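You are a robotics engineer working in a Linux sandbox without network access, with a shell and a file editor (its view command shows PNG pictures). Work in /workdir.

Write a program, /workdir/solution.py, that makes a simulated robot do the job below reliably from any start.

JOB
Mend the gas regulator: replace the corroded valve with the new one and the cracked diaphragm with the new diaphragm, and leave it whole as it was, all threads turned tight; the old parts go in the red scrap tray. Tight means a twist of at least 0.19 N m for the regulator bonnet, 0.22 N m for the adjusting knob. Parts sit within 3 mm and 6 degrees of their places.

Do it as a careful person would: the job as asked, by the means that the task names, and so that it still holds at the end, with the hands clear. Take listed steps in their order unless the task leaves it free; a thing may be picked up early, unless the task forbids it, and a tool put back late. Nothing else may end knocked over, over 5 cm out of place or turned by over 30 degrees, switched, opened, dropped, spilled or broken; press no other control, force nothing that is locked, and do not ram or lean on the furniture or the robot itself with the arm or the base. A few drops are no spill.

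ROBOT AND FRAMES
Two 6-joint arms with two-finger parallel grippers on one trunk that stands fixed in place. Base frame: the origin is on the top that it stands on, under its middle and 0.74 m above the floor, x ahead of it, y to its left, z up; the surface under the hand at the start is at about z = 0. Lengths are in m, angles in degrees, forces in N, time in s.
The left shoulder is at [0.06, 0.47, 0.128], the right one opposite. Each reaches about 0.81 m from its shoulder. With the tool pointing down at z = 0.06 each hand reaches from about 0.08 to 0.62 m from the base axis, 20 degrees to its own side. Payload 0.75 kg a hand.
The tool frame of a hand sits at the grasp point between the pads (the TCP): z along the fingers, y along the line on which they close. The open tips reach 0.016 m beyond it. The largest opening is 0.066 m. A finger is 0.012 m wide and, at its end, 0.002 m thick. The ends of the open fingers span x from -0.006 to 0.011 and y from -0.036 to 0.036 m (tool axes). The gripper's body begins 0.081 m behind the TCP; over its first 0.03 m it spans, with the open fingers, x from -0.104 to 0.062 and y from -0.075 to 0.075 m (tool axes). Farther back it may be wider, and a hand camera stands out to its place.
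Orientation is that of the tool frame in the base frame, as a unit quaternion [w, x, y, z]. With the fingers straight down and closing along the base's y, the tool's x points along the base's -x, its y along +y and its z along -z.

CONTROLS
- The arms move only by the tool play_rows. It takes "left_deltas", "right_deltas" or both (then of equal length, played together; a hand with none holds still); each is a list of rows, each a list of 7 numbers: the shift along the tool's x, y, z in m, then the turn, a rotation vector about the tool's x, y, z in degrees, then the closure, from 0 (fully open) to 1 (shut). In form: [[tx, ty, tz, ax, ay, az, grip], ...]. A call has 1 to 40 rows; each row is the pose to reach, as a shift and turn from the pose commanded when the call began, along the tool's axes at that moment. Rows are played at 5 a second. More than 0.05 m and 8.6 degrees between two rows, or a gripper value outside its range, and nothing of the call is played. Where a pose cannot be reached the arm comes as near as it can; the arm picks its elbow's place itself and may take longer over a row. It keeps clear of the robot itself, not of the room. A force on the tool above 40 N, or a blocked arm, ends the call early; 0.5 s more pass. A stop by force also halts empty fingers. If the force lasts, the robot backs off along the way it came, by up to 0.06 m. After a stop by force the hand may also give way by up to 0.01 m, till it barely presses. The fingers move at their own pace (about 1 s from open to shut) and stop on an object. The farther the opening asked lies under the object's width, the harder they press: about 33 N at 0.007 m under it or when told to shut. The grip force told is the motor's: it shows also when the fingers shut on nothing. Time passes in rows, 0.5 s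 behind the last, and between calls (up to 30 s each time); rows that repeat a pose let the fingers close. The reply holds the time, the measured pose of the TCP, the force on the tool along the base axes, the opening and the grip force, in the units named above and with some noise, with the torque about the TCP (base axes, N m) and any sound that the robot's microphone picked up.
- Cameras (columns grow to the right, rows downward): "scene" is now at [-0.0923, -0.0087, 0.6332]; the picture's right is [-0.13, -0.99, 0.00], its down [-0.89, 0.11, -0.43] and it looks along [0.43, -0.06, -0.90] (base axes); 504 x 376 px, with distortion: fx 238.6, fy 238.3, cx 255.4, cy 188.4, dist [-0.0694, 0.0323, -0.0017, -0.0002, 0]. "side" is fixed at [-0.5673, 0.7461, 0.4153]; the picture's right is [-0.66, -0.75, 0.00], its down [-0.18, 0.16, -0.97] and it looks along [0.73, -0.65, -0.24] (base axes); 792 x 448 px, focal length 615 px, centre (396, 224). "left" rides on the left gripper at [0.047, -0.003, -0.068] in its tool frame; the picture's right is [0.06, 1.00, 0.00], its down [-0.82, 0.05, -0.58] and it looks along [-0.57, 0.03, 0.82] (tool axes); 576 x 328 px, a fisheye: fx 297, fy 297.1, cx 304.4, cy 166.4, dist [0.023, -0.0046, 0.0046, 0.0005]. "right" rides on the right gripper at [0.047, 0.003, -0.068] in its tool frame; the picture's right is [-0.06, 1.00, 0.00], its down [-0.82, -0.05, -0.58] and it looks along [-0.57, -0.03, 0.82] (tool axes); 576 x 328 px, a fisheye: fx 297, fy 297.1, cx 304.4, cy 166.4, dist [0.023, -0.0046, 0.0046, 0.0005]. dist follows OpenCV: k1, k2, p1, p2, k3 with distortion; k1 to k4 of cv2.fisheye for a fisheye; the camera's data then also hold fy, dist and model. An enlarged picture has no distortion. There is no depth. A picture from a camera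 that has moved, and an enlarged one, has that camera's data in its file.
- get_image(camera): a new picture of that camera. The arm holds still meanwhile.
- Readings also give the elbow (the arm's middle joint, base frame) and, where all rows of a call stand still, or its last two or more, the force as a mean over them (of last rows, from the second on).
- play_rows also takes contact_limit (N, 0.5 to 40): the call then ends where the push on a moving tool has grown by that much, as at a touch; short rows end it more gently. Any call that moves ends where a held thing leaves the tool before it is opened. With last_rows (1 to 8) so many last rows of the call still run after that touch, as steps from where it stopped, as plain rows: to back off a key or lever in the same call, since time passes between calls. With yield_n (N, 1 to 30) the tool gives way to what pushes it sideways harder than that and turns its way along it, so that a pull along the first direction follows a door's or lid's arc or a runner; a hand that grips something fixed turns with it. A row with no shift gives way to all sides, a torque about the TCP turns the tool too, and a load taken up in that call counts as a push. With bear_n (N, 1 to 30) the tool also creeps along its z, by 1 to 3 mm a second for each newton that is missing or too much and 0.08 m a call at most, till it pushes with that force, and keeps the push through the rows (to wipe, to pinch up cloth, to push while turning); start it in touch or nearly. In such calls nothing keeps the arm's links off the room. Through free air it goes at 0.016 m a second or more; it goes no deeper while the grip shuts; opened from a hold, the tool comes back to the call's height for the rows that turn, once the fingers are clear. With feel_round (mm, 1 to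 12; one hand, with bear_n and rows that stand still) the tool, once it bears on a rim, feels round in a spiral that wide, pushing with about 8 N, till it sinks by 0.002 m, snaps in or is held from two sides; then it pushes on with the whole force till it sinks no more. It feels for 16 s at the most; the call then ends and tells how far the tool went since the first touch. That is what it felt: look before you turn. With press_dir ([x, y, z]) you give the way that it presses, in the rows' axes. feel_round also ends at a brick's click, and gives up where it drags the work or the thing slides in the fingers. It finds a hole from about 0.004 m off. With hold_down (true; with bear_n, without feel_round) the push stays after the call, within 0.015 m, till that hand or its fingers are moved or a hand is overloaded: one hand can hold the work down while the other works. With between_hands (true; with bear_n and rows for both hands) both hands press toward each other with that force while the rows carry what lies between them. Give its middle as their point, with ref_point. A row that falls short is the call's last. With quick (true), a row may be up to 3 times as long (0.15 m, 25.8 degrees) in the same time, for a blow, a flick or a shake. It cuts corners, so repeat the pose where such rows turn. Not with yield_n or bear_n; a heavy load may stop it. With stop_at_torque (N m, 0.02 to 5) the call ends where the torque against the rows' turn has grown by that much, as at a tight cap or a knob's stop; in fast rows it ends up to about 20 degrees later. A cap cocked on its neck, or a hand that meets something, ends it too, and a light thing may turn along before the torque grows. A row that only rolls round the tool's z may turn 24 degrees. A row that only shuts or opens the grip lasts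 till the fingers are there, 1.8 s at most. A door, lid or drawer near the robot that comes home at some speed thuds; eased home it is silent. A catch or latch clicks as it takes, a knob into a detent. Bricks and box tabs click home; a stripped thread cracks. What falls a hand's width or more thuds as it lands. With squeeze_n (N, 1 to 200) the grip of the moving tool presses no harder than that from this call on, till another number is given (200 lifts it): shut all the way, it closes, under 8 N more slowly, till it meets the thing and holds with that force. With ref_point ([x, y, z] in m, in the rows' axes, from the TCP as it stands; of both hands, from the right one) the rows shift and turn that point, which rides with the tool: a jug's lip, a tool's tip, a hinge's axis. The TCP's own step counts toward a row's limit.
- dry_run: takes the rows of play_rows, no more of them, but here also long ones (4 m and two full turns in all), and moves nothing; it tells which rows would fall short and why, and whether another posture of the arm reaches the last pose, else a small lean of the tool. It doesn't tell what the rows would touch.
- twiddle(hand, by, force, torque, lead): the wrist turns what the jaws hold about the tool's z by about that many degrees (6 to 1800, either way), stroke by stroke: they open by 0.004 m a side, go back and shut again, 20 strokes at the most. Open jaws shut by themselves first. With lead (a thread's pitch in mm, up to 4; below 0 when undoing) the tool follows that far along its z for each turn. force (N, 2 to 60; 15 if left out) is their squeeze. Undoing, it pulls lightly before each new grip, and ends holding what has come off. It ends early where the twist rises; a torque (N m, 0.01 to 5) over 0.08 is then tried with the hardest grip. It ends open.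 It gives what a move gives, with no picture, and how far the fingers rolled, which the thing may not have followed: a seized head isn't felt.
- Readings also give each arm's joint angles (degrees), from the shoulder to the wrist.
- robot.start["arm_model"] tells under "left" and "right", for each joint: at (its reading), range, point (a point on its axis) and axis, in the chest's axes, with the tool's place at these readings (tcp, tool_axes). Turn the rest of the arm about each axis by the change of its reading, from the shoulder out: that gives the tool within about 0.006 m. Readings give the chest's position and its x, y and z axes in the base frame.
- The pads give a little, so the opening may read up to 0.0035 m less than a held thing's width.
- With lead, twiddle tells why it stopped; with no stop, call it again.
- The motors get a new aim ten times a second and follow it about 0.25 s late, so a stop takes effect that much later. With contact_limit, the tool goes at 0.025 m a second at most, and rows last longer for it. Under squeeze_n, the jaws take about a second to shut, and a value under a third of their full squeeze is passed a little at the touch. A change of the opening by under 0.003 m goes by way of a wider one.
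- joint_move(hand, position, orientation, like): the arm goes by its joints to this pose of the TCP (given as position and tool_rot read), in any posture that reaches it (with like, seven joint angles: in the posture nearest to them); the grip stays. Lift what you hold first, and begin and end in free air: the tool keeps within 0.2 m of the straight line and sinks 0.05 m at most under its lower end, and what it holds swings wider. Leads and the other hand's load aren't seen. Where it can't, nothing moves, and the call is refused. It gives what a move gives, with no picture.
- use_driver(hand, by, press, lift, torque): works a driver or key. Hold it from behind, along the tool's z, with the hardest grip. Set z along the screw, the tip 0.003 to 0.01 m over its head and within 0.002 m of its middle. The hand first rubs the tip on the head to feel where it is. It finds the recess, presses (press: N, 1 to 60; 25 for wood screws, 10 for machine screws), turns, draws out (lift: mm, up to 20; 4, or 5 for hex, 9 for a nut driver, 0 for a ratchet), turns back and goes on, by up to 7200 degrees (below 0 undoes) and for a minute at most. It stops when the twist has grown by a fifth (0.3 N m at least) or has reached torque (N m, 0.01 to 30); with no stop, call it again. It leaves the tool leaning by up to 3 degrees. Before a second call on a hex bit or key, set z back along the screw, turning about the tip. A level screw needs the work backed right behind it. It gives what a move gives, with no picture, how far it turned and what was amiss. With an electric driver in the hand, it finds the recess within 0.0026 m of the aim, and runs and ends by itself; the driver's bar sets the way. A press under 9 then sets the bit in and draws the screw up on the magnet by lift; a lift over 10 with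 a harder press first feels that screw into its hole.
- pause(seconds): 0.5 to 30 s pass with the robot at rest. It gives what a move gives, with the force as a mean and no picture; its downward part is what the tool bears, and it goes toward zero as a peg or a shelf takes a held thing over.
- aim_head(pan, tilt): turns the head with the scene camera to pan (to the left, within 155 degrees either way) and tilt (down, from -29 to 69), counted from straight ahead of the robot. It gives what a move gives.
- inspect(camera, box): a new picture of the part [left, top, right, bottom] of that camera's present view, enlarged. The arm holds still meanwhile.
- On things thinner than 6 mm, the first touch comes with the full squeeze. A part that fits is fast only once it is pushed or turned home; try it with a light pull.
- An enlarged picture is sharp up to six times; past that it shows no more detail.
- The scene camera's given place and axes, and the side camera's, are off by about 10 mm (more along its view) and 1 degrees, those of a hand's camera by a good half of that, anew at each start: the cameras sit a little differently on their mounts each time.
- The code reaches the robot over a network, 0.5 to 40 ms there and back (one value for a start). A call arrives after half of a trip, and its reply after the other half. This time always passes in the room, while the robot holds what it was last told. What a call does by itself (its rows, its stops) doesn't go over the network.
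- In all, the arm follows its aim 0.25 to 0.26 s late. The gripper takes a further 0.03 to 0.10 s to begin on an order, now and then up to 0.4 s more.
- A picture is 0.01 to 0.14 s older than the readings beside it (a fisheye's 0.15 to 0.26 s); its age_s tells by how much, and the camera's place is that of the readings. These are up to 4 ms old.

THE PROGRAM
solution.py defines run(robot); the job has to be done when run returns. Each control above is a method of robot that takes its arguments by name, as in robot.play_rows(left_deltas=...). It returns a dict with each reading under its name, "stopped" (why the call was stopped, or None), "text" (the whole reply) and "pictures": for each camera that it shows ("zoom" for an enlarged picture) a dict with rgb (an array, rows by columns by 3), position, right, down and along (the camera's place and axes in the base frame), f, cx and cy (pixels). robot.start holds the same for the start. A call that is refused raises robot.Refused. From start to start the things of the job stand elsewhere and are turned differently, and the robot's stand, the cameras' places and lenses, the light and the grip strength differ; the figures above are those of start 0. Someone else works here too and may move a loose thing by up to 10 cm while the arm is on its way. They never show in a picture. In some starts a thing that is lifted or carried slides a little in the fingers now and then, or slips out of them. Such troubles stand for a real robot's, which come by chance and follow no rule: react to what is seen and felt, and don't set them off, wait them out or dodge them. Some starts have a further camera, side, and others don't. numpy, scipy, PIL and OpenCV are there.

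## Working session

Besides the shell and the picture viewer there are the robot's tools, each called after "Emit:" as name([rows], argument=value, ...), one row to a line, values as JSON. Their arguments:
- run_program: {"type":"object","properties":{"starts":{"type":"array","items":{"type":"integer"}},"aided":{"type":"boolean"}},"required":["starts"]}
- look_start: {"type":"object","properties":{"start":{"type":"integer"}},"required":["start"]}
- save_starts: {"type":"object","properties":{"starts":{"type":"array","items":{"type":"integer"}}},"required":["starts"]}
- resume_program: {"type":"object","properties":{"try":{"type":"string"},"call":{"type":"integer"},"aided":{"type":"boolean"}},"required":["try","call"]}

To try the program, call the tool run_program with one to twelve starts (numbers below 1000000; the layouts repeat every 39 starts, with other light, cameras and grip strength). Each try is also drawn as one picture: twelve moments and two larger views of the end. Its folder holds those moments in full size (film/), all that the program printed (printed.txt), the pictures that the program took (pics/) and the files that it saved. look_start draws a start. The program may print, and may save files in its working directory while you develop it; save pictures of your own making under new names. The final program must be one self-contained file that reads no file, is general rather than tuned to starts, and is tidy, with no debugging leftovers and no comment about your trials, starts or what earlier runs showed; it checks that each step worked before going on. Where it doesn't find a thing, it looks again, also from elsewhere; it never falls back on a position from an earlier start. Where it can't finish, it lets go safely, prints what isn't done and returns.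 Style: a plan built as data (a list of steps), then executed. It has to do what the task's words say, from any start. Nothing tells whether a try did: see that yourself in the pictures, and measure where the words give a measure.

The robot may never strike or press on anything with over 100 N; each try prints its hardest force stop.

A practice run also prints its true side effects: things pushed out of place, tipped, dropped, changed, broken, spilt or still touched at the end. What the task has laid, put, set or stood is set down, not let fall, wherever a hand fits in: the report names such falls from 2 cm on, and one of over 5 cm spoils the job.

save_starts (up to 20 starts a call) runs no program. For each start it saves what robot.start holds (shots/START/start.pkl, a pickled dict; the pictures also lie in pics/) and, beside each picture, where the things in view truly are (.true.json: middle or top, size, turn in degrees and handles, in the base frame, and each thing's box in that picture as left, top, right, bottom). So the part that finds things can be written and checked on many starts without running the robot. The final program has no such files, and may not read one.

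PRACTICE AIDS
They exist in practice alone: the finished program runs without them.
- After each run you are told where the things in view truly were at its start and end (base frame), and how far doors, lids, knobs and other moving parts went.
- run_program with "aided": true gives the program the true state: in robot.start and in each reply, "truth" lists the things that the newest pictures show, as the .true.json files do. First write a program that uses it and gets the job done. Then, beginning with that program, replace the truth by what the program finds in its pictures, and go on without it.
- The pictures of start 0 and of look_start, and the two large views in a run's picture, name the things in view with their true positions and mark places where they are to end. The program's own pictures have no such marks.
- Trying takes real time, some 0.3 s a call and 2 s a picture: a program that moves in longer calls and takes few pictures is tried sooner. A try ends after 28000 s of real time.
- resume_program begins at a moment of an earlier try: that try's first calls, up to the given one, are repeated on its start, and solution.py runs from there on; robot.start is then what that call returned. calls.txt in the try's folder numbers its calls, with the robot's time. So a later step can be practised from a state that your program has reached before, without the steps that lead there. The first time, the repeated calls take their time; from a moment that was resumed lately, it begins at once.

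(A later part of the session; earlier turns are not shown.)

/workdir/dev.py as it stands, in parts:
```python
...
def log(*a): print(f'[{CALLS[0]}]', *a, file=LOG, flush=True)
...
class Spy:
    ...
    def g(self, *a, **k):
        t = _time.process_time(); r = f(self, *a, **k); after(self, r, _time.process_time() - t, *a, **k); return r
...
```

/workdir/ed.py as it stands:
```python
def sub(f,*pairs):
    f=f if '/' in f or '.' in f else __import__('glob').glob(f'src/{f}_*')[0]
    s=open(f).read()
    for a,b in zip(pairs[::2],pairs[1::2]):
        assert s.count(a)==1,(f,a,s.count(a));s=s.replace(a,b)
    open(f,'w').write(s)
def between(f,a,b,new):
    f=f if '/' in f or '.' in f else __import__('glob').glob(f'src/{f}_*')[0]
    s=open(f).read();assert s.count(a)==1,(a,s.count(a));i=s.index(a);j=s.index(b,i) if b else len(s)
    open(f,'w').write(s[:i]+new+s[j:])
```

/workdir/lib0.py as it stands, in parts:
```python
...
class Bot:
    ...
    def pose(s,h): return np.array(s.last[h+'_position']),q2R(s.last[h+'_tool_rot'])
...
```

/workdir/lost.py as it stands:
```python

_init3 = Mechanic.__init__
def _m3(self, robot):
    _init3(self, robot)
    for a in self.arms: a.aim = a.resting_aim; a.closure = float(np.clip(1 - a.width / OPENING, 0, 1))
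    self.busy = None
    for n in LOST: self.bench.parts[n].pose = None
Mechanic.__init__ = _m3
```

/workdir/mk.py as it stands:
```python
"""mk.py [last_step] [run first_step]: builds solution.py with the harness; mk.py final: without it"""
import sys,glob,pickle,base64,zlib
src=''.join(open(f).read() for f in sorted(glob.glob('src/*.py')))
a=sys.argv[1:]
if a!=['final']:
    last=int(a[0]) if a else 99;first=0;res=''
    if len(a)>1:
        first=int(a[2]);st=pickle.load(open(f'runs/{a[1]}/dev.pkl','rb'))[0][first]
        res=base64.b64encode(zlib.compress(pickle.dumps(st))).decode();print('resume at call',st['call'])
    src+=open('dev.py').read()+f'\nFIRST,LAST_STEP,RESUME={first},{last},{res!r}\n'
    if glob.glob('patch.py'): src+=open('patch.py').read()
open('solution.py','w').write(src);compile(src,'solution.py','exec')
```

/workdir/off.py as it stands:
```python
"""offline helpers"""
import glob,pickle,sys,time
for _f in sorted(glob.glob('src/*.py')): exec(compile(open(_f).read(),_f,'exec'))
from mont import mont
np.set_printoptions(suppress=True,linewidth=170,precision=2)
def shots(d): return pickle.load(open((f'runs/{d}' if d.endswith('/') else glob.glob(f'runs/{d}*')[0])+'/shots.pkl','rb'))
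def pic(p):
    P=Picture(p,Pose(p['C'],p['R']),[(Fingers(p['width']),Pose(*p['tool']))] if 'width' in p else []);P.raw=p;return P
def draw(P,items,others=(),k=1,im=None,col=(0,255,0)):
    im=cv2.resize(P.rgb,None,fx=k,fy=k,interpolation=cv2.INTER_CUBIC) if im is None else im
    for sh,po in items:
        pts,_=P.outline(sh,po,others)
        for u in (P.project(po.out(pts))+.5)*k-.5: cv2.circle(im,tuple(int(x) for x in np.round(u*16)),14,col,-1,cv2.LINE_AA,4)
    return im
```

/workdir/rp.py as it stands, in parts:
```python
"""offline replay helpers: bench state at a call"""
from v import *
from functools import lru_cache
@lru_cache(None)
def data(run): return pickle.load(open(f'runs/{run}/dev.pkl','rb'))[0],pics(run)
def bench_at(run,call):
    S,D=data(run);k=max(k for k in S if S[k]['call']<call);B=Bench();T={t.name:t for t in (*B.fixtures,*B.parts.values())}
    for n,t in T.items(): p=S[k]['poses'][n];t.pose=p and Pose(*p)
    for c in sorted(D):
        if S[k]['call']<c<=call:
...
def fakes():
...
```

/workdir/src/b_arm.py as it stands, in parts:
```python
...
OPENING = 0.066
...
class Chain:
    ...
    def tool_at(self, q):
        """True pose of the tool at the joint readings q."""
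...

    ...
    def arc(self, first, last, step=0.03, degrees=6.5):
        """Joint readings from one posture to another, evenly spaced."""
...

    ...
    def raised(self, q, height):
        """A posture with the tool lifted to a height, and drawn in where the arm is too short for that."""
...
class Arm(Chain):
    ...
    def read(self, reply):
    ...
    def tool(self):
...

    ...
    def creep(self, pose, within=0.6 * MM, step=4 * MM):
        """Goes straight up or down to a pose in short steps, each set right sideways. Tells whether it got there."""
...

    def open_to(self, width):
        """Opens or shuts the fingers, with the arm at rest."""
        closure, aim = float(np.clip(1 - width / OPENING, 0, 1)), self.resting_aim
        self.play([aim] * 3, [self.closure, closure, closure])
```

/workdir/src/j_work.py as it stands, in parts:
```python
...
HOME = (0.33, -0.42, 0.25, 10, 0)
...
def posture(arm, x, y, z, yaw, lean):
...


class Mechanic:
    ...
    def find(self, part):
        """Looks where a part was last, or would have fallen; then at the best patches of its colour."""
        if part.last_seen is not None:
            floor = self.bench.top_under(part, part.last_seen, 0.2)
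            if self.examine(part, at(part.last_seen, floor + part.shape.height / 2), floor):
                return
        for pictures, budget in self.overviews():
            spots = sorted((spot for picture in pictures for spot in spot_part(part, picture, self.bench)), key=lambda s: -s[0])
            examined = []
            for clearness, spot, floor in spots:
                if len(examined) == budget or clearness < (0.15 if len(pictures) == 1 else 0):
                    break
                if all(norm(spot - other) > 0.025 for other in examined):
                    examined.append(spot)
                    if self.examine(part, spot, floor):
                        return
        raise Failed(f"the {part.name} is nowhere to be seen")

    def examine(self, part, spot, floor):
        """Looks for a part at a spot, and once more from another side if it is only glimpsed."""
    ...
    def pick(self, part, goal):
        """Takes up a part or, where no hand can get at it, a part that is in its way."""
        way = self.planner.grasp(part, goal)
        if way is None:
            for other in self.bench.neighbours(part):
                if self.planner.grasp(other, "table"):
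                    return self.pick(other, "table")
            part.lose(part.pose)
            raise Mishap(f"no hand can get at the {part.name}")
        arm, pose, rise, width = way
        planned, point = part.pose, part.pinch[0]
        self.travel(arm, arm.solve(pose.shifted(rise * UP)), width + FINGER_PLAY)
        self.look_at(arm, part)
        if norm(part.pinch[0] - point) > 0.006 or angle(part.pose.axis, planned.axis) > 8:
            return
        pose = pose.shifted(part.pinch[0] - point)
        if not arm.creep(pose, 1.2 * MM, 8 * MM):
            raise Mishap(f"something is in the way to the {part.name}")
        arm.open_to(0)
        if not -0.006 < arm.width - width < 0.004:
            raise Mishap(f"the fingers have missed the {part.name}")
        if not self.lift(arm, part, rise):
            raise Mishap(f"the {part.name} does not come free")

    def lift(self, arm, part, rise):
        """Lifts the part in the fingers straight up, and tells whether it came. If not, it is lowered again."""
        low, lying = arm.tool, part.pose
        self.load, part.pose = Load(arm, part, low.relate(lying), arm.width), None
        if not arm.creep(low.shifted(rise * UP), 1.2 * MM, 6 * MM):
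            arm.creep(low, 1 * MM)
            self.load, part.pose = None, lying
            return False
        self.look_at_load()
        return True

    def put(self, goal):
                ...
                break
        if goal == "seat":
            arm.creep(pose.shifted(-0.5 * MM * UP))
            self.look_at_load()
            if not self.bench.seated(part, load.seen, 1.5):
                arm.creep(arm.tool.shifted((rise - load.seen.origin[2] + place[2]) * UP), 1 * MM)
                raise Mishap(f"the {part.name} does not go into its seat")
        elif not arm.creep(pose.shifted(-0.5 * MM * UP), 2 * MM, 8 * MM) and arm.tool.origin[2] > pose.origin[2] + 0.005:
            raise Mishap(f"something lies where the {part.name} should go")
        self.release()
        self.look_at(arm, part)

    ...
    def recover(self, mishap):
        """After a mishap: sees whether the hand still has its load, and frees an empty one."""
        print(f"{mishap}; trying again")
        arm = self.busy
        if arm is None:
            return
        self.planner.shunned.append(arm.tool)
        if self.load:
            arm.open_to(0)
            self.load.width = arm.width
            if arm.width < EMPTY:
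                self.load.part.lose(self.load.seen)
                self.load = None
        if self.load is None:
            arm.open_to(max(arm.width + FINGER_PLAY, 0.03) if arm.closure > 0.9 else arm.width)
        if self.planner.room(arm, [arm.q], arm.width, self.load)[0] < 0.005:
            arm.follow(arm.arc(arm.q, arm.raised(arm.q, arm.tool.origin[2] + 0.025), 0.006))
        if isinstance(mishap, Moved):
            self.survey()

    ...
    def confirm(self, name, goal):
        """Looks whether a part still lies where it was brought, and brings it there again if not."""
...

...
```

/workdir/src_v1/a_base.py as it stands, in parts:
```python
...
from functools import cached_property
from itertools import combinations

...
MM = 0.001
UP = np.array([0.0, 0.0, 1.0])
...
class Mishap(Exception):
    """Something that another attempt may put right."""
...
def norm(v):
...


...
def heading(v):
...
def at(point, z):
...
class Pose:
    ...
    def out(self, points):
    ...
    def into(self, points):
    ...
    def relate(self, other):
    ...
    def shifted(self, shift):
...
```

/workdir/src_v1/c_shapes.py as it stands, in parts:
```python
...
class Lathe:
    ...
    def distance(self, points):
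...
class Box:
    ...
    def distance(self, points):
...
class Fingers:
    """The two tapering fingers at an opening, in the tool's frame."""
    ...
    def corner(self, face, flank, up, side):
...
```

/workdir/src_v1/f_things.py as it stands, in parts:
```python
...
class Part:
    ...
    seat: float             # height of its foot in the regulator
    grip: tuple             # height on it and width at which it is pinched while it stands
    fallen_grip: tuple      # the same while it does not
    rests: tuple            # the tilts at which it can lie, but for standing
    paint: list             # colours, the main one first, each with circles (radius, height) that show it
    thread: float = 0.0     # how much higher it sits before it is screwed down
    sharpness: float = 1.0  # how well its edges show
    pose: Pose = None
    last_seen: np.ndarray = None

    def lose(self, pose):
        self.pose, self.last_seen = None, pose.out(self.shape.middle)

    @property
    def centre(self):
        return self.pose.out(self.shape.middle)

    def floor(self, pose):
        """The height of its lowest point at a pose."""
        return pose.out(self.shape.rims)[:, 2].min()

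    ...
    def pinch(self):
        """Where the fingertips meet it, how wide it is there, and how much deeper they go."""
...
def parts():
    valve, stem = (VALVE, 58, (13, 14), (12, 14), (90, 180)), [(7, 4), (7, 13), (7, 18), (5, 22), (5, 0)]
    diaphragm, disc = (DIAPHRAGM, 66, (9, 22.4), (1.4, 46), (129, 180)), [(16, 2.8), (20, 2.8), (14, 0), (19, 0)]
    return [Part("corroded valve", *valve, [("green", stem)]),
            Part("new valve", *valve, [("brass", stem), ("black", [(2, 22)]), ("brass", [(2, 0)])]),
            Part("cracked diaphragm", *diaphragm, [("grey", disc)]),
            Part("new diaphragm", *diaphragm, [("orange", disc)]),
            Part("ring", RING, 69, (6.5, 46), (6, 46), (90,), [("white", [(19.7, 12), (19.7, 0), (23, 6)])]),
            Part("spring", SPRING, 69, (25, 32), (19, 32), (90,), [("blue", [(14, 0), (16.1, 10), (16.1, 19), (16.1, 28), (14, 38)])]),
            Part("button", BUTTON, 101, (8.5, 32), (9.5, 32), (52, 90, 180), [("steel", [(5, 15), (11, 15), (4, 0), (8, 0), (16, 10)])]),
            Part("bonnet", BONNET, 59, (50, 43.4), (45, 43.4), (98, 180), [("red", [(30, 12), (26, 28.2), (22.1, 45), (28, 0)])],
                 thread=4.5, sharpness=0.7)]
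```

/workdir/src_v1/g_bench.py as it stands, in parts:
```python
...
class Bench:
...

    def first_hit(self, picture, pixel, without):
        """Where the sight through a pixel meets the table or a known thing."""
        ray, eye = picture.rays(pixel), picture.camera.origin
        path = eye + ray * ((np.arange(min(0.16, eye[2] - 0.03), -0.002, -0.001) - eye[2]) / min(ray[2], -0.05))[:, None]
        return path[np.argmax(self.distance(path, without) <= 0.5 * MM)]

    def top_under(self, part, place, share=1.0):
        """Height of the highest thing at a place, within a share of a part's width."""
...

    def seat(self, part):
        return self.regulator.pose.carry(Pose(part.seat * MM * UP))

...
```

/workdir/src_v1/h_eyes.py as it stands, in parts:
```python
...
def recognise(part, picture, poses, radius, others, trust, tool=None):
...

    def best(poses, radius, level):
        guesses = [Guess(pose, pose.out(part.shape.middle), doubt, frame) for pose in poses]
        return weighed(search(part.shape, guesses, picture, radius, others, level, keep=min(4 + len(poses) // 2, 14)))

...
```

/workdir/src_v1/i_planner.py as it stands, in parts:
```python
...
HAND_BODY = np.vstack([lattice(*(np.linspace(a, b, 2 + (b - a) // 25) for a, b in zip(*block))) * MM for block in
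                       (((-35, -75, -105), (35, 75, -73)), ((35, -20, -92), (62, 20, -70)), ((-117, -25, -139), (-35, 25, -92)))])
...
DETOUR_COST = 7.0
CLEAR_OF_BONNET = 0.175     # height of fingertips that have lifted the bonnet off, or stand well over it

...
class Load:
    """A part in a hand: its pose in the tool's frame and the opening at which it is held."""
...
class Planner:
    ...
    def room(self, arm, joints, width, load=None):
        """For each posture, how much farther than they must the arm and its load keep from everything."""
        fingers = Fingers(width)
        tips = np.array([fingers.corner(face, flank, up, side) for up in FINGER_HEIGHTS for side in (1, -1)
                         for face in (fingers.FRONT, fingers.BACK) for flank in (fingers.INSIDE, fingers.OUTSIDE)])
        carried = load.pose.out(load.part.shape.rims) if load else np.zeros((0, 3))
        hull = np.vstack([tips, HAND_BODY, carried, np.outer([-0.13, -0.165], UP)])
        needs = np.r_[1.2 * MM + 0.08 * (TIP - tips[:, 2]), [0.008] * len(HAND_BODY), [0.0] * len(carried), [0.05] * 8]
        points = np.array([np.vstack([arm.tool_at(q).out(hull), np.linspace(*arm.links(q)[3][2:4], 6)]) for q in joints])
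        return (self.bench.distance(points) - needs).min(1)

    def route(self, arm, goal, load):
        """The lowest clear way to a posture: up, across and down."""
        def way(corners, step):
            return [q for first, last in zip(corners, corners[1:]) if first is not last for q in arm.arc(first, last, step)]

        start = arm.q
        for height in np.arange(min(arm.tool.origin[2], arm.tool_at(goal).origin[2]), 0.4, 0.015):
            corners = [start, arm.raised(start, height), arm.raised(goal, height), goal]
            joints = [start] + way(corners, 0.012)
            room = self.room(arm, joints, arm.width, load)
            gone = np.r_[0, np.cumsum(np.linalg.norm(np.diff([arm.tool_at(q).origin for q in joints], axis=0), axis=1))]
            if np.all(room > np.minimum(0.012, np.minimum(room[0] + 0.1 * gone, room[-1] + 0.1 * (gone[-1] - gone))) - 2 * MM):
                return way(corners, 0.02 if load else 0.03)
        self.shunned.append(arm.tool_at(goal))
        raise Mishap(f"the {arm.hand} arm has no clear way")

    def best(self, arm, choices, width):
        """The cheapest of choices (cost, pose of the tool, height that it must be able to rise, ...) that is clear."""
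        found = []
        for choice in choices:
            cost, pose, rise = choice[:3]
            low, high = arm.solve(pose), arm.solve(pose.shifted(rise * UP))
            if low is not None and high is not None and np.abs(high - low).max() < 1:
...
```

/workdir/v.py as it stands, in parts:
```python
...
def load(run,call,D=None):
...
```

View /workdir/pics/m.png

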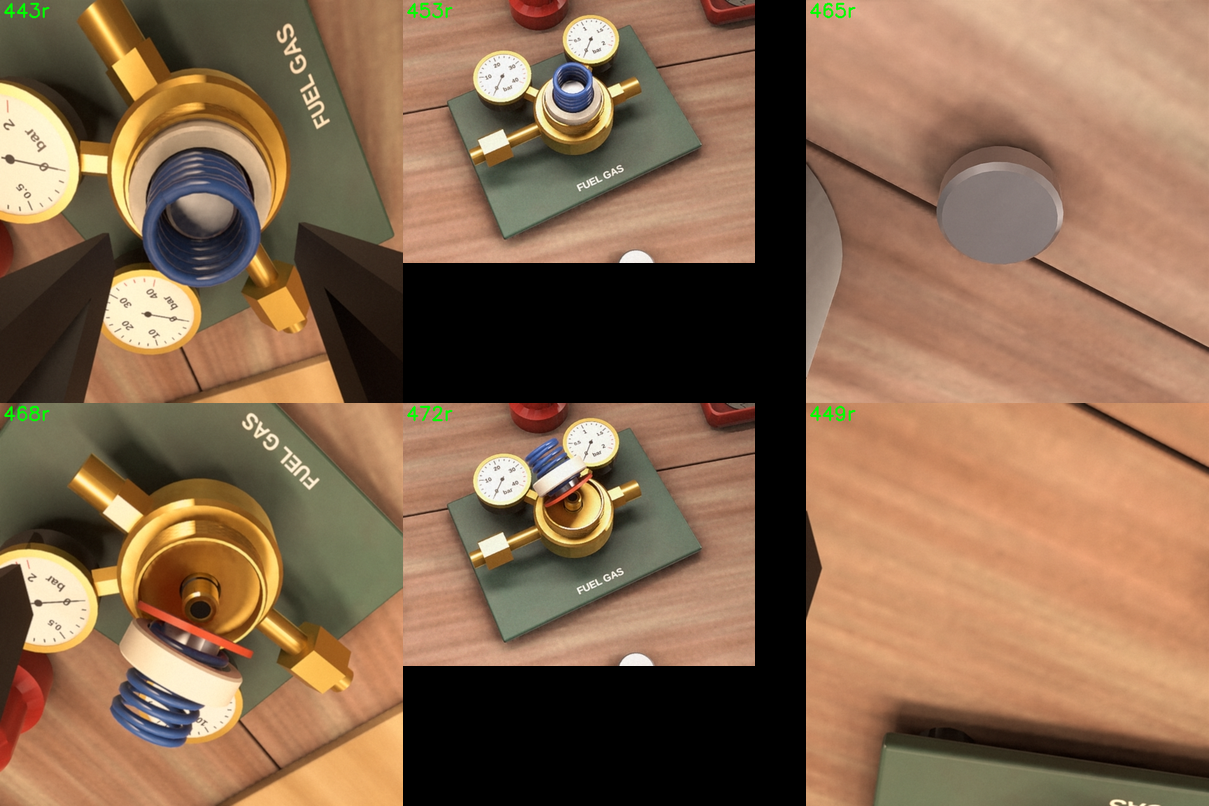

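```bash
cd /workdir && cat > t40.py <<'E'
from rp import *
run='030_start61';S,D=data(run);B,k=bench_at(run,465)
arms=fakes()
for a,d in zip(arms,S[k]['arms']): a.zeros,a.longer,a.mount,a.foot=d['zeros'],d['longer'],Pose(*d['mount']),Pose(*d['foot'])
L=arms[1];PL=Planner(B,arms);B.parts['button'].pose=None
print({n:None if p.pose is None else (p.pose.origin*1000).round() for n,p in B.parts.items()})
spring=B.parts['spring'];home=posture(L,*HOME);view=D[465]['q']
fingers=Fingers(OPENING)
dense=np.array([fingers.corner(f,fl,up,s) for up in np.arange(0,.07,.002) for s in (1,-1) for f in (fingers.FRONT,fingers.BACK) for fl in (fingers.INSIDE,fingers.OUTSIDE)])
for a,b in ((home,view),(view,home)):
    L.q=a;J=PL.route(L,b,None);print('route',len(J))
    for q in J:
        t=L.tool_at(q);g=spring.shape.distance(spring.pose.into(t.out(dense)));h=spring.shape.distance(spring.pose.into(t.out(HAND_BODY)))
        if min(g.min(),h.min())<.09: print((t.origin*1000).round(),'yaw %.0f lean %.0f'%(heading(-t.axes[:,0]),180-t.tilt),np.degrees(q).round(),'room %.0f finger %.0f'%(PL.room(L,[q],OPENING)[0]*1000,g.min()*1000),(dense[g.argmin()]*1000).round(),'body %.0f'%(h.min()*1000),(HAND_BODY[h.argmin()]*1000).round())
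E
python3 t40.py; sed -n '462,469p' runs/030_start61/calls.txt
```

```text
{'corroded valve': array([ 362., -291.,    4.]), 'new valve': array([190., -45.,  58.]), 'cracked diaphragm': array([ 313., -240.,    4.]), 'new diaphragm': array([190., -45.,  66.]), 'ring': array([190., -44.,  69.]), 'spring': array([190., -45.,  69.]), 'button': None, 'bonnet': array([336., -34.,   1.])}
route 27
[223.  24. 173.] yaw -122 lean 0 [ 70.  24.  68.  -0.  86. -52.] room 80 finger 81 [-1. 33. 16.] body 143 [-35.  11. -73.]
[202.   8. 166.] yaw -128 lean 0 [ 73.  26.  66.  -0.  86. -55.] room 54 finger 55 [-1. 33. 16.] body 133 [-35.  32. -73.]
[180.  -7. 158.] yaw -133 lean 0 [ 76.  27.  64.  -0.  86. -57.] room 36 finger 37 [-1. 33. 16.] body 125 [-35.  32. -73.]
[156. -20. 151.] yaw -139 lean 0 [ 79.  29.  62.  -0.  86. -60.] room 26 finger 27 [-1. 33. 16.] body 116 [ 35.  20. -70.]
[132. -32. 142.] yaw -144 lean 0 [ 82.  31.  61.  -0.  85. -63.] room 26 finger 27 [ 9. 34. 16.] body 107 [ 35.  20. -70.]
[107. -43. 134.] yaw -150 lean 1 [ 85.  33.  59.   0.  85. -65.] room 36 finger 50 [ 9. 36. 12.] body 98 [ 62.  20. -70.]
[107. -44. 111.] yaw -150 lean 1 [ 85.  34.  62.   0.  81. -65.] room 31 finger 45 [11. 39.  6.] body 76 [ 62.  20. -70.]
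[107. -43.  89.] yaw -150 lean 1 [ 85.  35.  65.   0.  77. -65.] room 19 finger 41 [ 15.  49. -16.] body 54 [ 62.  20. -70.]
route 27
[107. -44. 111.] yaw -150 lean 1 [ 85.  34.  62.   0.  81. -65.] room 31 finger 45 [11. 39.  6.] body 76 [ 62.  20. -70.]
[107. -43. 134.] yaw -150 lean 1 [ 85.  33.  59.   0.  85. -65.] room 36 finger 50 [ 9. 36. 12.] body 98 [ 62.  20. -70.]
[132. -32. 142.] yaw -144 lean 0 [ 82.  31.  61.  -0.  85. -63.] room 26 finger 27 [ 9. 34. 16.] body 107 [ 35.  20. -70.]
[156. -20. 151.] yaw -139 lean 0 [ 79.  29.  62.  -0.  86. -60.] room 26 finger 27 [-1. 33. 16.] body 116 [ 35.  20. -70.]
[180.  -7. 158.] yaw -133 lean 0 [ 76.  27.  64.  -0.  86. -57.] room 36 finger 37 [-1. 33. 16.] body 125 [-35.  32. -73.]
[202.   8. 166.] yaw -128 lean 0 [ 73.  26.  66.  -0.  86. -55.] room 54 finger 55 [-1. 33. 16.] body 133 [-35.  32. -73.]
[223.  24. 173.] yaw -122 lean 0 [ 70.  24.  68.  -0.  86. -52.] room 80 finger 81 [-1. 33. 16.] body 143 [-35.  11. -73.]
462 712.7 s inspect
463 714.5 s play_rows
464 721.2 s play_rows
465 721.2 s inspect
466 729.8 s play_rows
467 734.2 s play_rows
468 734.2 s inspect
469 736.0 s inspect
```

```bash
cd /workdir; sed -i "s/B.parts\['button'\].pose=None/B.parts['button'].pose=best_fit(run,465,'button')/; s/for a,b in ((home,view),(view,home))/for a,b in ((view,home),)/" t40.py; python3 t40.py | cut -c1-130| tail -8; grep -B14 -A3 "MISHAP" runs/030_start62/log.txt | grep -v "fit reg" | cut -c1-150 | head -50
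```

```text
route 27
[107. -44. 111.] yaw -150 lean 1 [ 85.  34.  62.   0.  81. -65.] room 31 finger 45 [11. 39.  6.] body 76 [ 62.  20. -70.]
[107. -43. 134.] yaw -150 lean 1 [ 85.  33.  59.   0.  85. -65.] room 36 finger 50 [ 9. 36. 12.] body 98 [ 62.  20. -70.]
[132. -32. 142.] yaw -144 lean 0 [ 82.  31.  61.  -0.  85. -63.] room 26 finger 27 [ 9. 34. 16.] body 107 [ 35.  20. -70.]
[156. -20. 151.] yaw -139 lean 0 [ 79.  29.  62.  -0.  86. -60.] room 26 finger 27 [-1. 33. 16.] body 116 [ 35.  20. -70.]
[180.  -7. 158.] yaw -133 lean 0 [ 76.  27.  64.  -0.  86. -57.] room 36 finger 37 [-1. 33. 16.] body 125 [-35.  32. -73.]
[202.   8. 166.] yaw -128 lean 0 [ 73.  26.  66.  -0.  86. -55.] room 54 finger 55 [-1. 33. 16.] body 133 [-35.  32. -73.]
[223.  24. 173.] yaw -122 lean 0 [ 70.  24.  68.  -0.  86. -52.] room 80 finger 81 [-1. 33. 16.] body 143 [-35.  11. -73.]
[213]       r nudge at [331.8 -28.9 116.3] err [-0.4 -0.8  0.3] tilt 0.5 F [-3.9 -5.6 -2.5] w 31.0
[214]       r nudge at [331.9 -28.5 122.5] err [-0.3 -0.5  0.2] tilt 0.5 F [-3.9 -7.  -2.6] w 31.0
[215]       r nudge at [332.2 -27.8 127.8] err [ 0.   0.2 -0.7] tilt 0.4 F [-3.6 -6.3 -2.3] w 31.0
[216]       r nudge at [332.2 -27.7 133.8] err [0.  0.3 0. ] tilt 0.5 F [-3.8 -5.8 -3.1] w 31.0
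[217]       r nudge at [332.2 -28.  137.7] err [ 0.  -0.  -0.7] tilt 0.5 F [-3.8 -6.  -1.9] w 31.0
[217]     creep True miss [ 0.  -0.  -0.7]
[218]    see spring n1 0.43 [330.5 -25.8  96.1] tilt 1.6@97 inhand [ 2.6 -0.1 41.6] slant 1.8 TRUE [0.333, -0.024, 0.115] t1
[219]       r n14 at [ 247.8 -157.3   70.1] err [ 0.7  1.  -3.4] q5 117 F [0.7 0.6 1.1] Tz -0.03 w 31.0
[220]    see spring n1 0.46 [ 245.6 -154.1   28.5] tilt 0.2@82 inhand [ 2.7 -0.  41.7] slant 1.7 TRUE [0.248, -0.152, 0.048] t1
[221]       r nudge at [ 246.9 -158.8   62. ] err [-0.2 -0.5 -0.1] tilt 0.1 F [0.1 0.8 0.8] w 31.0
[222]       r nudge at [ 247.6 -157.9   56.3] err [0.5 0.4 2.2] tilt 0.5 F [-0.1  1.6  5.5] w 31.0
[223]       r nudge at [ 248.2 -156.    55.1] err [1.1 2.3 6.8] tilt 0.9 F [-1.5 -0.5 16.8] w 31.0
[223]     creep False miss [ 1.1  2.3 14. ]
[223]   MISHAP something lies where the spring should go
[224]      open 0 -> 31.0 at [ 248.3 -155.8   55.2] Tz -0.03
[225]       r n10 at [ 247.9 -155.7   73.6] err [-1.  -0.9  0. ] q5 58 F [-2.  -1.4 -2. ] Tz -0.03 w 31.0
[226]    see spring n1 0.50 [ 244.  -156.8   33. ] tilt 2.1@110 inhand [ 2.6 -0.7 40.7] slant 3.0 TRUE [0.246, -0.155, 0.052] t2
--
[229]       r nudge at [ 250.  -156.    48.6] err [ 0.6 -0.8  0.2] tilt 0.1 F [1.1 0.4 0.2] w 31.0
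[230]       r nudge at [ 249.4 -155.7   43.2] err [-0.  -0.5  2.6] tilt 0.4 F [-0.3 -1.2 11.3] w 31.0
[230]     creep False miss [-0.  -0.5  3.2]
[231]      open 45 -> 44.9 at [ 250.8 -154.    43.2] Tz -0.03
[232]       r n4 at [ 250.8 -153.3   69.1] err [ 0.   0.7 -1.5] q5 56 F [ 0.6  0.9 -0.8] Tz 0.03 w 44.9
[233]    see spring n1 0.43 [ 245.1 -155.2    1.8] tilt 0.1@-105  TRUE [0.247, -0.154, 0.022] t0
[233]    see spring n33 0.45 [ 246.5 -154.6   -1.3] tilt 0.7@-136  TRUE [0.247, -0.154, 0.022] t0
[233] STEP 7 lay the ring aside  real 928s cpu 70s
[233]   grasp ring right [332.8 -27.   91.8] yaw -62 lean 0 rise 28 w 46 cpu 0.3
[234]      open 58 -> 58.1 at [ 251.3 -153.4   70.3] Tz -0.01
[235]       r n11 at [334.1 -29.5 121.7] err [ 1.3 -2.4  2.2] q5 120 F [-3.3 -7.4 -1.2] Tz 0.07 w 58.1
[236]    see ring n1 0.00 [330.3 -22.3  67.2] tilt 3.3@86 
[236]    see ring n45 0.00 [330.3 -20.6  69.2] tilt 1.9@-51 
[236]   MISHAP the ring is not where it was
[237]      open 58 -> 58.1 at [334.3 -29.1 122.1] Tz 0.00
[238]      open 66 -> 66.0 at [334.3 -29.  122.2] Tz 0.01
[239]       r n15 at [292.1 -43.2 145.8] err [-0.2  2.3 -3.7] q5 31 F [1.9 5.3 0.1] Tz -0.03 w 66.0
--
[242]       r n17 at [ 327.8 -420.4  252.2] err [-2.2 -0.4  2.2] q5 1 F [2.7 0.2 2.4] Tz -0.04 w 66.0
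[245]    fit tray 0.53 [ 347.  -284.8    0.1] yaw -124.0
[246]    fit board 0.80 [371.9 242.8  -0.9] yaw -92.1
[247]    fit leaflet 0.75 [547.2 -68.4   0.2] yaw -91.6
[254]       r n13 at [ 195.6 -161.    65.6] err [0.4 0.4 1.1] q5 37 F [1.  0.5 1.4] Tz 0.07 w 66.0
[255]    see ring n33 0.66 [ 245.5 -155.2    2.4] tilt 0.2@1  TRUE [0.248, -0.153, 0.009] t0 TRUE [0.247, -0.154, 0.022] t0
[255] STEP 8 scrap the cracked diaphragm  real 1002s cpu 84s
[255]   grasp cracked diaphragm right [333.3 -26.8  90.7] yaw -52 lean 0 rise 26 w 22 cpu 7.7
[256]      open 34 -> 34.0 at [ 194.3 -161.3   64.2] Tz -0.06
[257]       r n14 at [334.7 -27.4 115.8] err [ 1.4 -0.5 -1.2] q5 110 F [-3.3 -6.1 -1.5] Tz 0.04 w 34.0
[258]    see cracked diaphragm n1 0.00 [330.4 -22.3  65.9] tilt 1.2@64 
[258]    see cracked diaphragm n46 0.00 [329.2 -20.3  82.6] tilt 178.6@-123 
[258]   MISHAP the cracked diaphragm is not where it was
[259]      open 34 -> 34.0 at [334.8 -27.5 115.9] Tz -0.01
```

```bash
cd /workdir && cat >> t40.py <<'E'
print('---')
for h in np.arange(L.tool_at(view).origin[2],.17,.015):
    C=[view,L.raised(view,h),home];J=[q for a,b in zip(C,C[1:]) if a is not b for q in L.arc(a,b,.03)];F=[view]+[q for a,b in zip(C,C[1:]) if a is not b for q in L.arc(a,b,.012)];G=[view]+[q for a,b in zip(C,C[1:]) if a is not b for q in L.arc(a,b,.002)]
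    g=min(spring.shape.distance(spring.pose.into(L.tool_at(q).out(dense))).min() for q in G)
    print('height %.0f rows %d room %.1f true finger gap %.1f'%(h*1000,len(J),PL.room(L,F,OPENING).min()*1000,g*1000))
E
python3 t40.py | tail -6; awk -F'[][]' '$2>=200 && $2<=213' runs/030_start62/log.txt | cut -c1-150; python3 v.py 030_start62 4 0.55 218r 220r 226r 233r
```

```text
height 89 rows 25 room -4.1 true finger gap -2.1
height 104 rows 26 room -1.6 true finger gap -1.6
height 119 rows 27 room 9.4 true finger gap 10.6
height 134 rows 27 room 19.1 true finger gap 24.3
height 149 rows 28 room 19.1 true finger gap 38.0
height 164 rows 28 room 19.1 true finger gap 40.5
[200]       r n8 at [329.5 -23.7 143.9] err [-2.9  2.9  4.9] q5 123 F [-2.5 -4.5 -0.1] Tz 0.06 w 44.6
[201]    fit regulator 0.59 [331.2 -23.7   0.1] yaw -72.8
[201]    see spring n1 0.53 [331.1 -23.7  68.6] tilt 0.5@-50  TRUE [0.333, -0.023, 0.088] t0
[202]       r nudge at [334.9 -27.5 144.1] err [ 2.1 -0.4  0.1] tilt 0.3 F [-0.4 -1.6 -0.6] w 44.6
[203]       r nudge at [334.1 -26.3 143.2] err [ 1.3  0.8 -0.9] tilt 0.6 F [2.4 3.6 1.6] w 44.6
[204]       r nudge at [332.7 -26.3 143.1] err [-0.1  0.8 -0.1] tilt 0.7 F [1.2 1.8 0.7] w 44.6
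[205]       r nudge at [333.4 -27.7 138.7] err [ 0.6 -0.6  3.6] tilt 0.3 F [1.1 2.1 2.2] w 44.6
[206]       r nudge at [332.8 -27.1 130.3] err [-0.   0.  -0.3] tilt 0.6 F [1.6 2.4 0.9] w 44.6
[207]       r nudge at [332.6 -27.9 122.3] err [-0.2 -0.8 -0. ] tilt 0.6 F [0.7 1.8 2.1] w 44.6
[208]       r nudge at [331.9 -26.1 113.7] err [-0.9  0.9 -0.6] tilt 1.1 F [2.1 2.6 2.4] w 44.6
[209]       r nudge at [333.5 -28.1 113.6] err [ 0.7 -1.1 -0.2] tilt 0.3 F [-0.5 -1.2  0.6] w 44.6
[210]       r nudge at [332.5 -26.3 111.8] err [-0.3  0.7 -1.7] tilt 0.9 F [2.3 2.2 1.4] w 44.6
[211]       r nudge at [332.4 -27.1 110. ] err [-0.4  0.   0.4] tilt 0.8 F [1.7 1.9 1.6] w 44.6
[211]     creep True miss [-0.4  0.   0.4]
[212]      open 0 -> 31.0 at [332.2 -28.  110. ] Tz 0.03
[213]       r nudge at [331.8 -28.9 116.3] err [-0.4 -0.8  0.3] tilt 0.5 F [-3.9 -5.6 -2.5] w 31.0
```

View /workdir/pics/m.png

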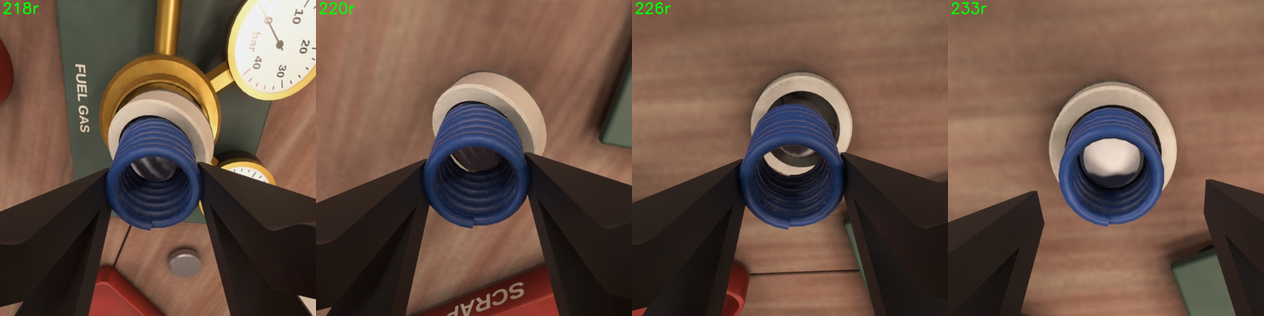

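```bash
cd /workdir
python3 - <<'E'
import glob,re,numpy as np
H=[];O=[]
for f in sorted(glob.glob('runs/02[1479]_start*/log.txt')+glob.glob('runs/030_start*/log.txt')):
    L=open(f).read().split('\n');fresh=False
    for i,l in enumerate(L):
        if 'open 0 ->' in l and 'creep True' in L[i-1]:
            O.append(float(L[i-1].split('miss')[1].strip(' []').split()[2]));fresh=True
        if fresh and 'inhand' in l:
            fresh=False
            if 'see button' in l:
                v=[float(x) for x in l.split('inhand [')[1].split(']')[0].split()];s=float(l.split('slant ')[1].split()[0])
                if s<32: H.append((np.hypot(v[0]-3.65,v[2]-16),f[5:-8]))
O=np.array(O);print('creep z miss before closing',len(O),np.percentile(O,[0,1,5,25,50,75,95,100]))
h=np.array([x[0] for x in H]);print('button grip height',len(h),np.percentile(h,[0,2,10,50,90,100]).round(1));print([(round(a,1),b) for a,b in sorted(H)[:8]])
E
```

```text
creep z miss before closing 1018 [-5.5   -3.4   -2.5   -0.9   -0.2    0.475  1.     4.8  ]
button grip height 96 [ 5.3  5.7  6.3  7.9  9.2 12.9]
[(np.float64(5.3), '024_start2'), (np.float64(5.3), '021_start9'), (np.float64(5.7), '027_start55'), (np.float64(5.7), '030_start60'), (np.float64(5.9), '030_start68'), (np.float64(6.0), '021_start5'), (np.float64(6.0), '027_start45'), (np.float64(6.1), '030_start63')]
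```

```bash
cd /workdir && python3 - <<'E'
from ed import *
sub('a','from itertools import combinations','from itertools import combinations, pairwise')
sub('f','''    last_seen: np.ndarray = None

    def lose(self, pose):
        self.pose, self.last_seen = None, pose.out(self.shape.middle)
''','''    supposed: Pose = None   # where it may still be while it is lost

    def lose(self, pose):
        self.pose, self.supposed = None, pose
''','(8.5, 32), (9.5, 32)','(9.5, 32), (9.5, 32)')
sub('g','''    def first_hit(''','''    def clearance(self, points):
        """Distance to the nearest thing, counting lost parts where they may still be."""
        lost = [part for part in self.parts.values() if part.supposed and not part.pose]
        return np.min([self.distance(points)] + [part.shape.distance(part.supposed.into(points)) for part in lost], 0)

    def first_hit(''','''    def seat(self, part):
''','''    def fallen(self, part, pose):
        """Where a part comes down if it falls straight from a pose."""
        return pose.shifted((self.top_under(part, pose.out(part.shape.middle), 0.2) - part.floor(pose)) * UP)

    def seat(self, part):
''')
sub('i','(self.bench.distance(points) - needs)','(self.bench.clearance(points) - needs)',
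'''CLEAR_OF_BONNET = 0.175''','''CRUISING_HEIGHT, CRUISING_ROOM = 0.15, 0.02
CLEAR_OF_BONNET = 0.175''')
between('i','    def route(','    def best(','''    def route(self, arm, goal, load):
        """A clear way to a posture: up, across and down. A load goes low, an empty hand over all that may have been moved."""
        best = math.inf, None
        heights = np.arange(min(arm.tool.origin[2], arm.tool_at(goal).origin[2]), 0.4, 0.015)
        for cost, height in sorted((height if load else abs(height - CRUISING_HEIGHT), height) for height in heights):
            if cost > best[0]:
                break
            corners = [arm.q, arm.raised(arm.q, height), arm.raised(goal, height), goal]
            up, across, down = ([first] + arm.arc(first, last, 0.012) for first, last in pairwise(corners))
            joints = up + across + down
            room = self.room(arm, joints, arm.width, load)
            gone = np.r_[0, np.cumsum(np.linalg.norm(np.diff([arm.tool_at(q).origin for q in joints], axis=0), axis=1))]
            if np.all(room > np.minimum(0.012, np.minimum(room[0] + 0.1 * gone, room[-1] + 0.1 * (gone[-1] - gone))) - 2 * MM):
                cost += 10 * max(CRUISING_ROOM - room[len(up):-len(down)].min(), 0)
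                best = min(best, (cost, corners), key=lambda way: way[0])
        if best[1] is None:
            self.shunned.append(arm.tool_at(goal))
            raise Mishap(f"the {arm.hand} arm has no clear way")
        legs = [arm.arc(first, last, 0.02 if load else 0.03) for first, last in pairwise(best[1]) if first is not last]
        return [q for leg in legs for q in leg + leg[-1:]]

''')
sub('j','''        if part.last_seen is not None:
            floor = self.bench.top_under(part, part.last_seen, 0.2)
            if self.examine(part, at(part.last_seen, floor + part.shape.height / 2), floor):
                return
''','''        if part.supposed:
            spot = part.supposed.out(part.shape.middle)
            floor = self.bench.top_under(part, spot, 0.2)
            if self.examine(part, at(spot, floor + part.shape.height / 2), floor):
                return
''','''        if not arm.creep(pose, 1.2 * MM, 8 * MM):
            raise Mishap(f"something is in the way to the {part.name}")
''','''        if not arm.settle(pose):
            raise Mishap(f"something is in the way to the {part.name}")
''','''        low, lying = arm.tool, part.pose
        self.load, part.pose = Load(arm, part, low.relate(lying), arm.width), None
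        if not arm.creep(low.shifted(rise * UP), 1.2 * MM, 6 * MM):
''','''        low, lying = arm.tool.shifted(arm.tool.into(part.pinch[0])[1] * arm.tool.axes[:, 1]), part.pose
        self.load, part.pose, part.supposed = Load(arm, part, low.relate(lying), arm.width), None, None
        if not arm.creep(low.shifted(rise * UP), 1 * MM, 6 * MM):
''','"""Lifts the part in the fingers straight up, and tells','"""Lifts the part in the fingers straight up from where it lay, and tells',
'''            raise Mishap(f"something lies where the {part.name} should go")
''','''            arm.creep(arm.tool.shifted(0.015 * UP), 2 * MM, 8 * MM)
            raise Mishap(f"something lies where the {part.name} should go")
''','self.load.part.lose(self.load.seen)','self.load.part.lose(self.bench.fallen(self.load.part, self.load.seen))')
sub('b','''    def open_to(self, width):''','''    def settle(self, pose):
        """Creeps to a pose, and back where it has gone past. Tells whether it got there."""
        return all(self.creep(pose, 1.2 * MM, 8 * MM) for _ in range(4))

    def open_to(self, width):''')
E
grep -n "last_seen" src/*.py dev.py lost.py faults.py; cat faults.py; grep -n "def top_under" -A6 src/g_bench.py
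```

```text
import random
RNG = random.Random(); FAULTS = {}; MECH = []; COUNT = {}
_init2 = Mechanic.__init__
def _m2(self, robot):
    _init2(self, robot); MECH.append(self)
    RNG.seed(int(abs(robot.start['right_position'][0]) * 1e4) + int(abs(robot.start['left_position'][1]) * 1e4) * 7 + SALT)
    if not RESUME:
        for k in RNG.sample(range(4, 16), NFAULT): FAULTS[k] = RNG.choice(['lift', 'carry', 'carry']), RNG.random()
    log('FAULTS', FAULTS)
Mechanic.__init__ = _m2
def _trouble(s, k):
    m = MECH[0]; step = max(STATES)
    if step not in FAULTS or not m.load: return None
    key = m.load.arm.hand + '_deltas'; rows = k.get(key); kind, frac = FAULTS[step]
    if not rows or rows[-1][6] < 0.99: return None
    if kind == 'lift' and step != 4:
        COUNT[step] = COUNT.get(step, 0) + 1
        if COUNT[step] < 2 + int(frac * 3): return None
        j = 0
    elif len(rows) < 8: return None
    else: j = int(frac * (len(rows) - 4))
    del FAULTS[step]
    c = max(1 - (m.load.width + 0.007) / OPENING, 0)
    s.r.play_rows(**{key: rows[:j + 1] + [r[:6] + [c] for r in rows[j + 1:j + 3]]})
    r = s.r.play_rows(**{key: [[0, 0, 0, 0, 0, 0, 1.0]]})
    log('  INJECT', kind, m.load.part.name, 'row', j, 'of', len(rows))
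    return dict(r, stopped='the held thing left the tool (injected)')
Spy.trouble = _trouble
SALT, NFAULT = 0, 3
34:    def top_under(self, part, place, share=1.0):
35-        """Height of the highest thing at a place, within a share of a part's width."""
36-        column = place + circles([(r, z) for r in np.linspace(0, share * part.shape.radius + 2 * MM, 8)
37-                                  for z in np.arange(0, 0.15, 0.001) - place[2]], 6)
38-        return column[self.distance(column, part) <= 0.5 * MM, 2].max()
39-
40-    def fallen(self, part, pose):
```

```bash
cd /workdir && python3 - <<'E'
from ed import *
sub('g','''        return pose.shifted((self.top_under(part, pose.out(part.shape.middle), 0.2) - part.floor(pose)) * UP)
''','''        return pose.shifted(min(self.top_under(part, pose.out(part.shape.middle), 0.2) - part.floor(pose), 0) * UP)
''')
sub('j','arm.tool.into(part.pinch[0])[1]','arm.tool.into(part.centre)[1]')
E
sed -i "s/^for a,b in ((view,home),):/spring0=spring.pose;spring.lose(spring.pose);import time\nfor a,b in ((view,home),(home,view)):/; s/spring.pose.into/spring0.into/g; s/L.q=a;J=PL.route(L,b,None);print('route',len(J))/L.q=a;t0=time.time();J=PL.route(L,b,None);print('route',len(J),time.time()-t0)/" t40.py; python3 t40.py | cut -c1-100 | head -24; python3 mk.py
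```

```text
{'corroded valve': array([ 362., -291.,    4.]), 'new valve': array([190., -45.,  58.]), 'cracked di
route 30 0.04793071746826172
[107. -44. 109.] yaw -150 lean 1 [ 85.  34.  62.   0.  81. -65.] room 30 finger 45 [11. 41.  2.] bod
[107. -44. 129.] yaw -150 lean 1 [ 85.  34.  59.   0.  84. -65.] room 35 finger 50 [10. 38.  8.] bod
[107. -43. 149.] yaw -150 lean 1 [ 85.  33.  56.   0.  88. -65.] room 40 finger 56 [ 9. 34. 16.] bod
[107. -43. 149.] yaw -150 lean 1 [ 85.  33.  56.   0.  88. -65.] room 40 finger 56 [ 9. 34. 16.] bod
[132. -32. 157.] yaw -144 lean 0 [ 82.  31.  58.  -0.  88. -63.] room 38 finger 39 [ 9. 34. 16.] bod
[156. -20. 164.] yaw -139 lean 0 [ 79.  29.  60.  -0.  88. -60.] room 40 finger 41 [-1. 33. 16.] bod
[180.  -7. 172.] yaw -133 lean 0 [ 76.  27.  62.  -0.  88. -57.] room 49 finger 50 [-1. 33. 16.] bod
[202.   8. 179.] yaw -128 lean 0 [ 73.  25.  64.  -0.  88. -55.] room 64 finger 66 [-1. 33. 16.] bod
[222.  24. 185.] yaw -122 lean 0 [ 70.  24.  65.  -0.  89. -52.] room 88 finger 89 [-1. 33. 16.] bod
route 30 0.055318593978881836
[222.  24. 185.] yaw -122 lean 0 [ 70.  24.  65.  -0.  89. -52.] room 88 finger 89 [-1. 33. 16.] bod
[202.   8. 179.] yaw -128 lean 0 [ 73.  25.  64.  -0.  88. -55.] room 64 finger 66 [-1. 33. 16.] bod
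[180.  -7. 172.] yaw -133 lean 0 [ 76.  27.  62.  -0.  88. -57.] room 49 finger 50 [-1. 33. 16.] bod
[156. -20. 164.] yaw -139 lean 0 [ 79.  29.  60.  -0.  88. -60.] room 40 finger 41 [-1. 33. 16.] bod
[132. -32. 157.] yaw -144 lean 0 [ 82.  31.  58.  -0.  88. -63.] room 38 finger 39 [ 9. 34. 16.] bod
[107. -43. 149.] yaw -150 lean 1 [ 85.  33.  56.   0.  88. -65.] room 40 finger 56 [ 9. 34. 16.] bod
[107. -43. 149.] yaw -150 lean 1 [ 85.  33.  56.   0.  88. -65.] room 40 finger 56 [ 9. 34. 16.] bod
[107. -44. 129.] yaw -150 lean 1 [ 85.  34.  59.   0.  84. -65.] room 35 finger 50 [10. 38.  8.] bod
[107. -44. 109.] yaw -150 lean 1 [ 85.  34.  62.   0.  81. -65.] room 30 finger 45 [11. 41.  2.] bod
[107. -43.  89.] yaw -150 lean 1 [ 85.  35.  65.   0.  77. -65.] room 19 finger 41 [ 15.  49. -16.] 
[107. -43.  89.] yaw -150 lean 1 [ 85.  35.  65.   0.  77. -65.] room 19 finger 41 [ 15.  49. -16.] 
---
```

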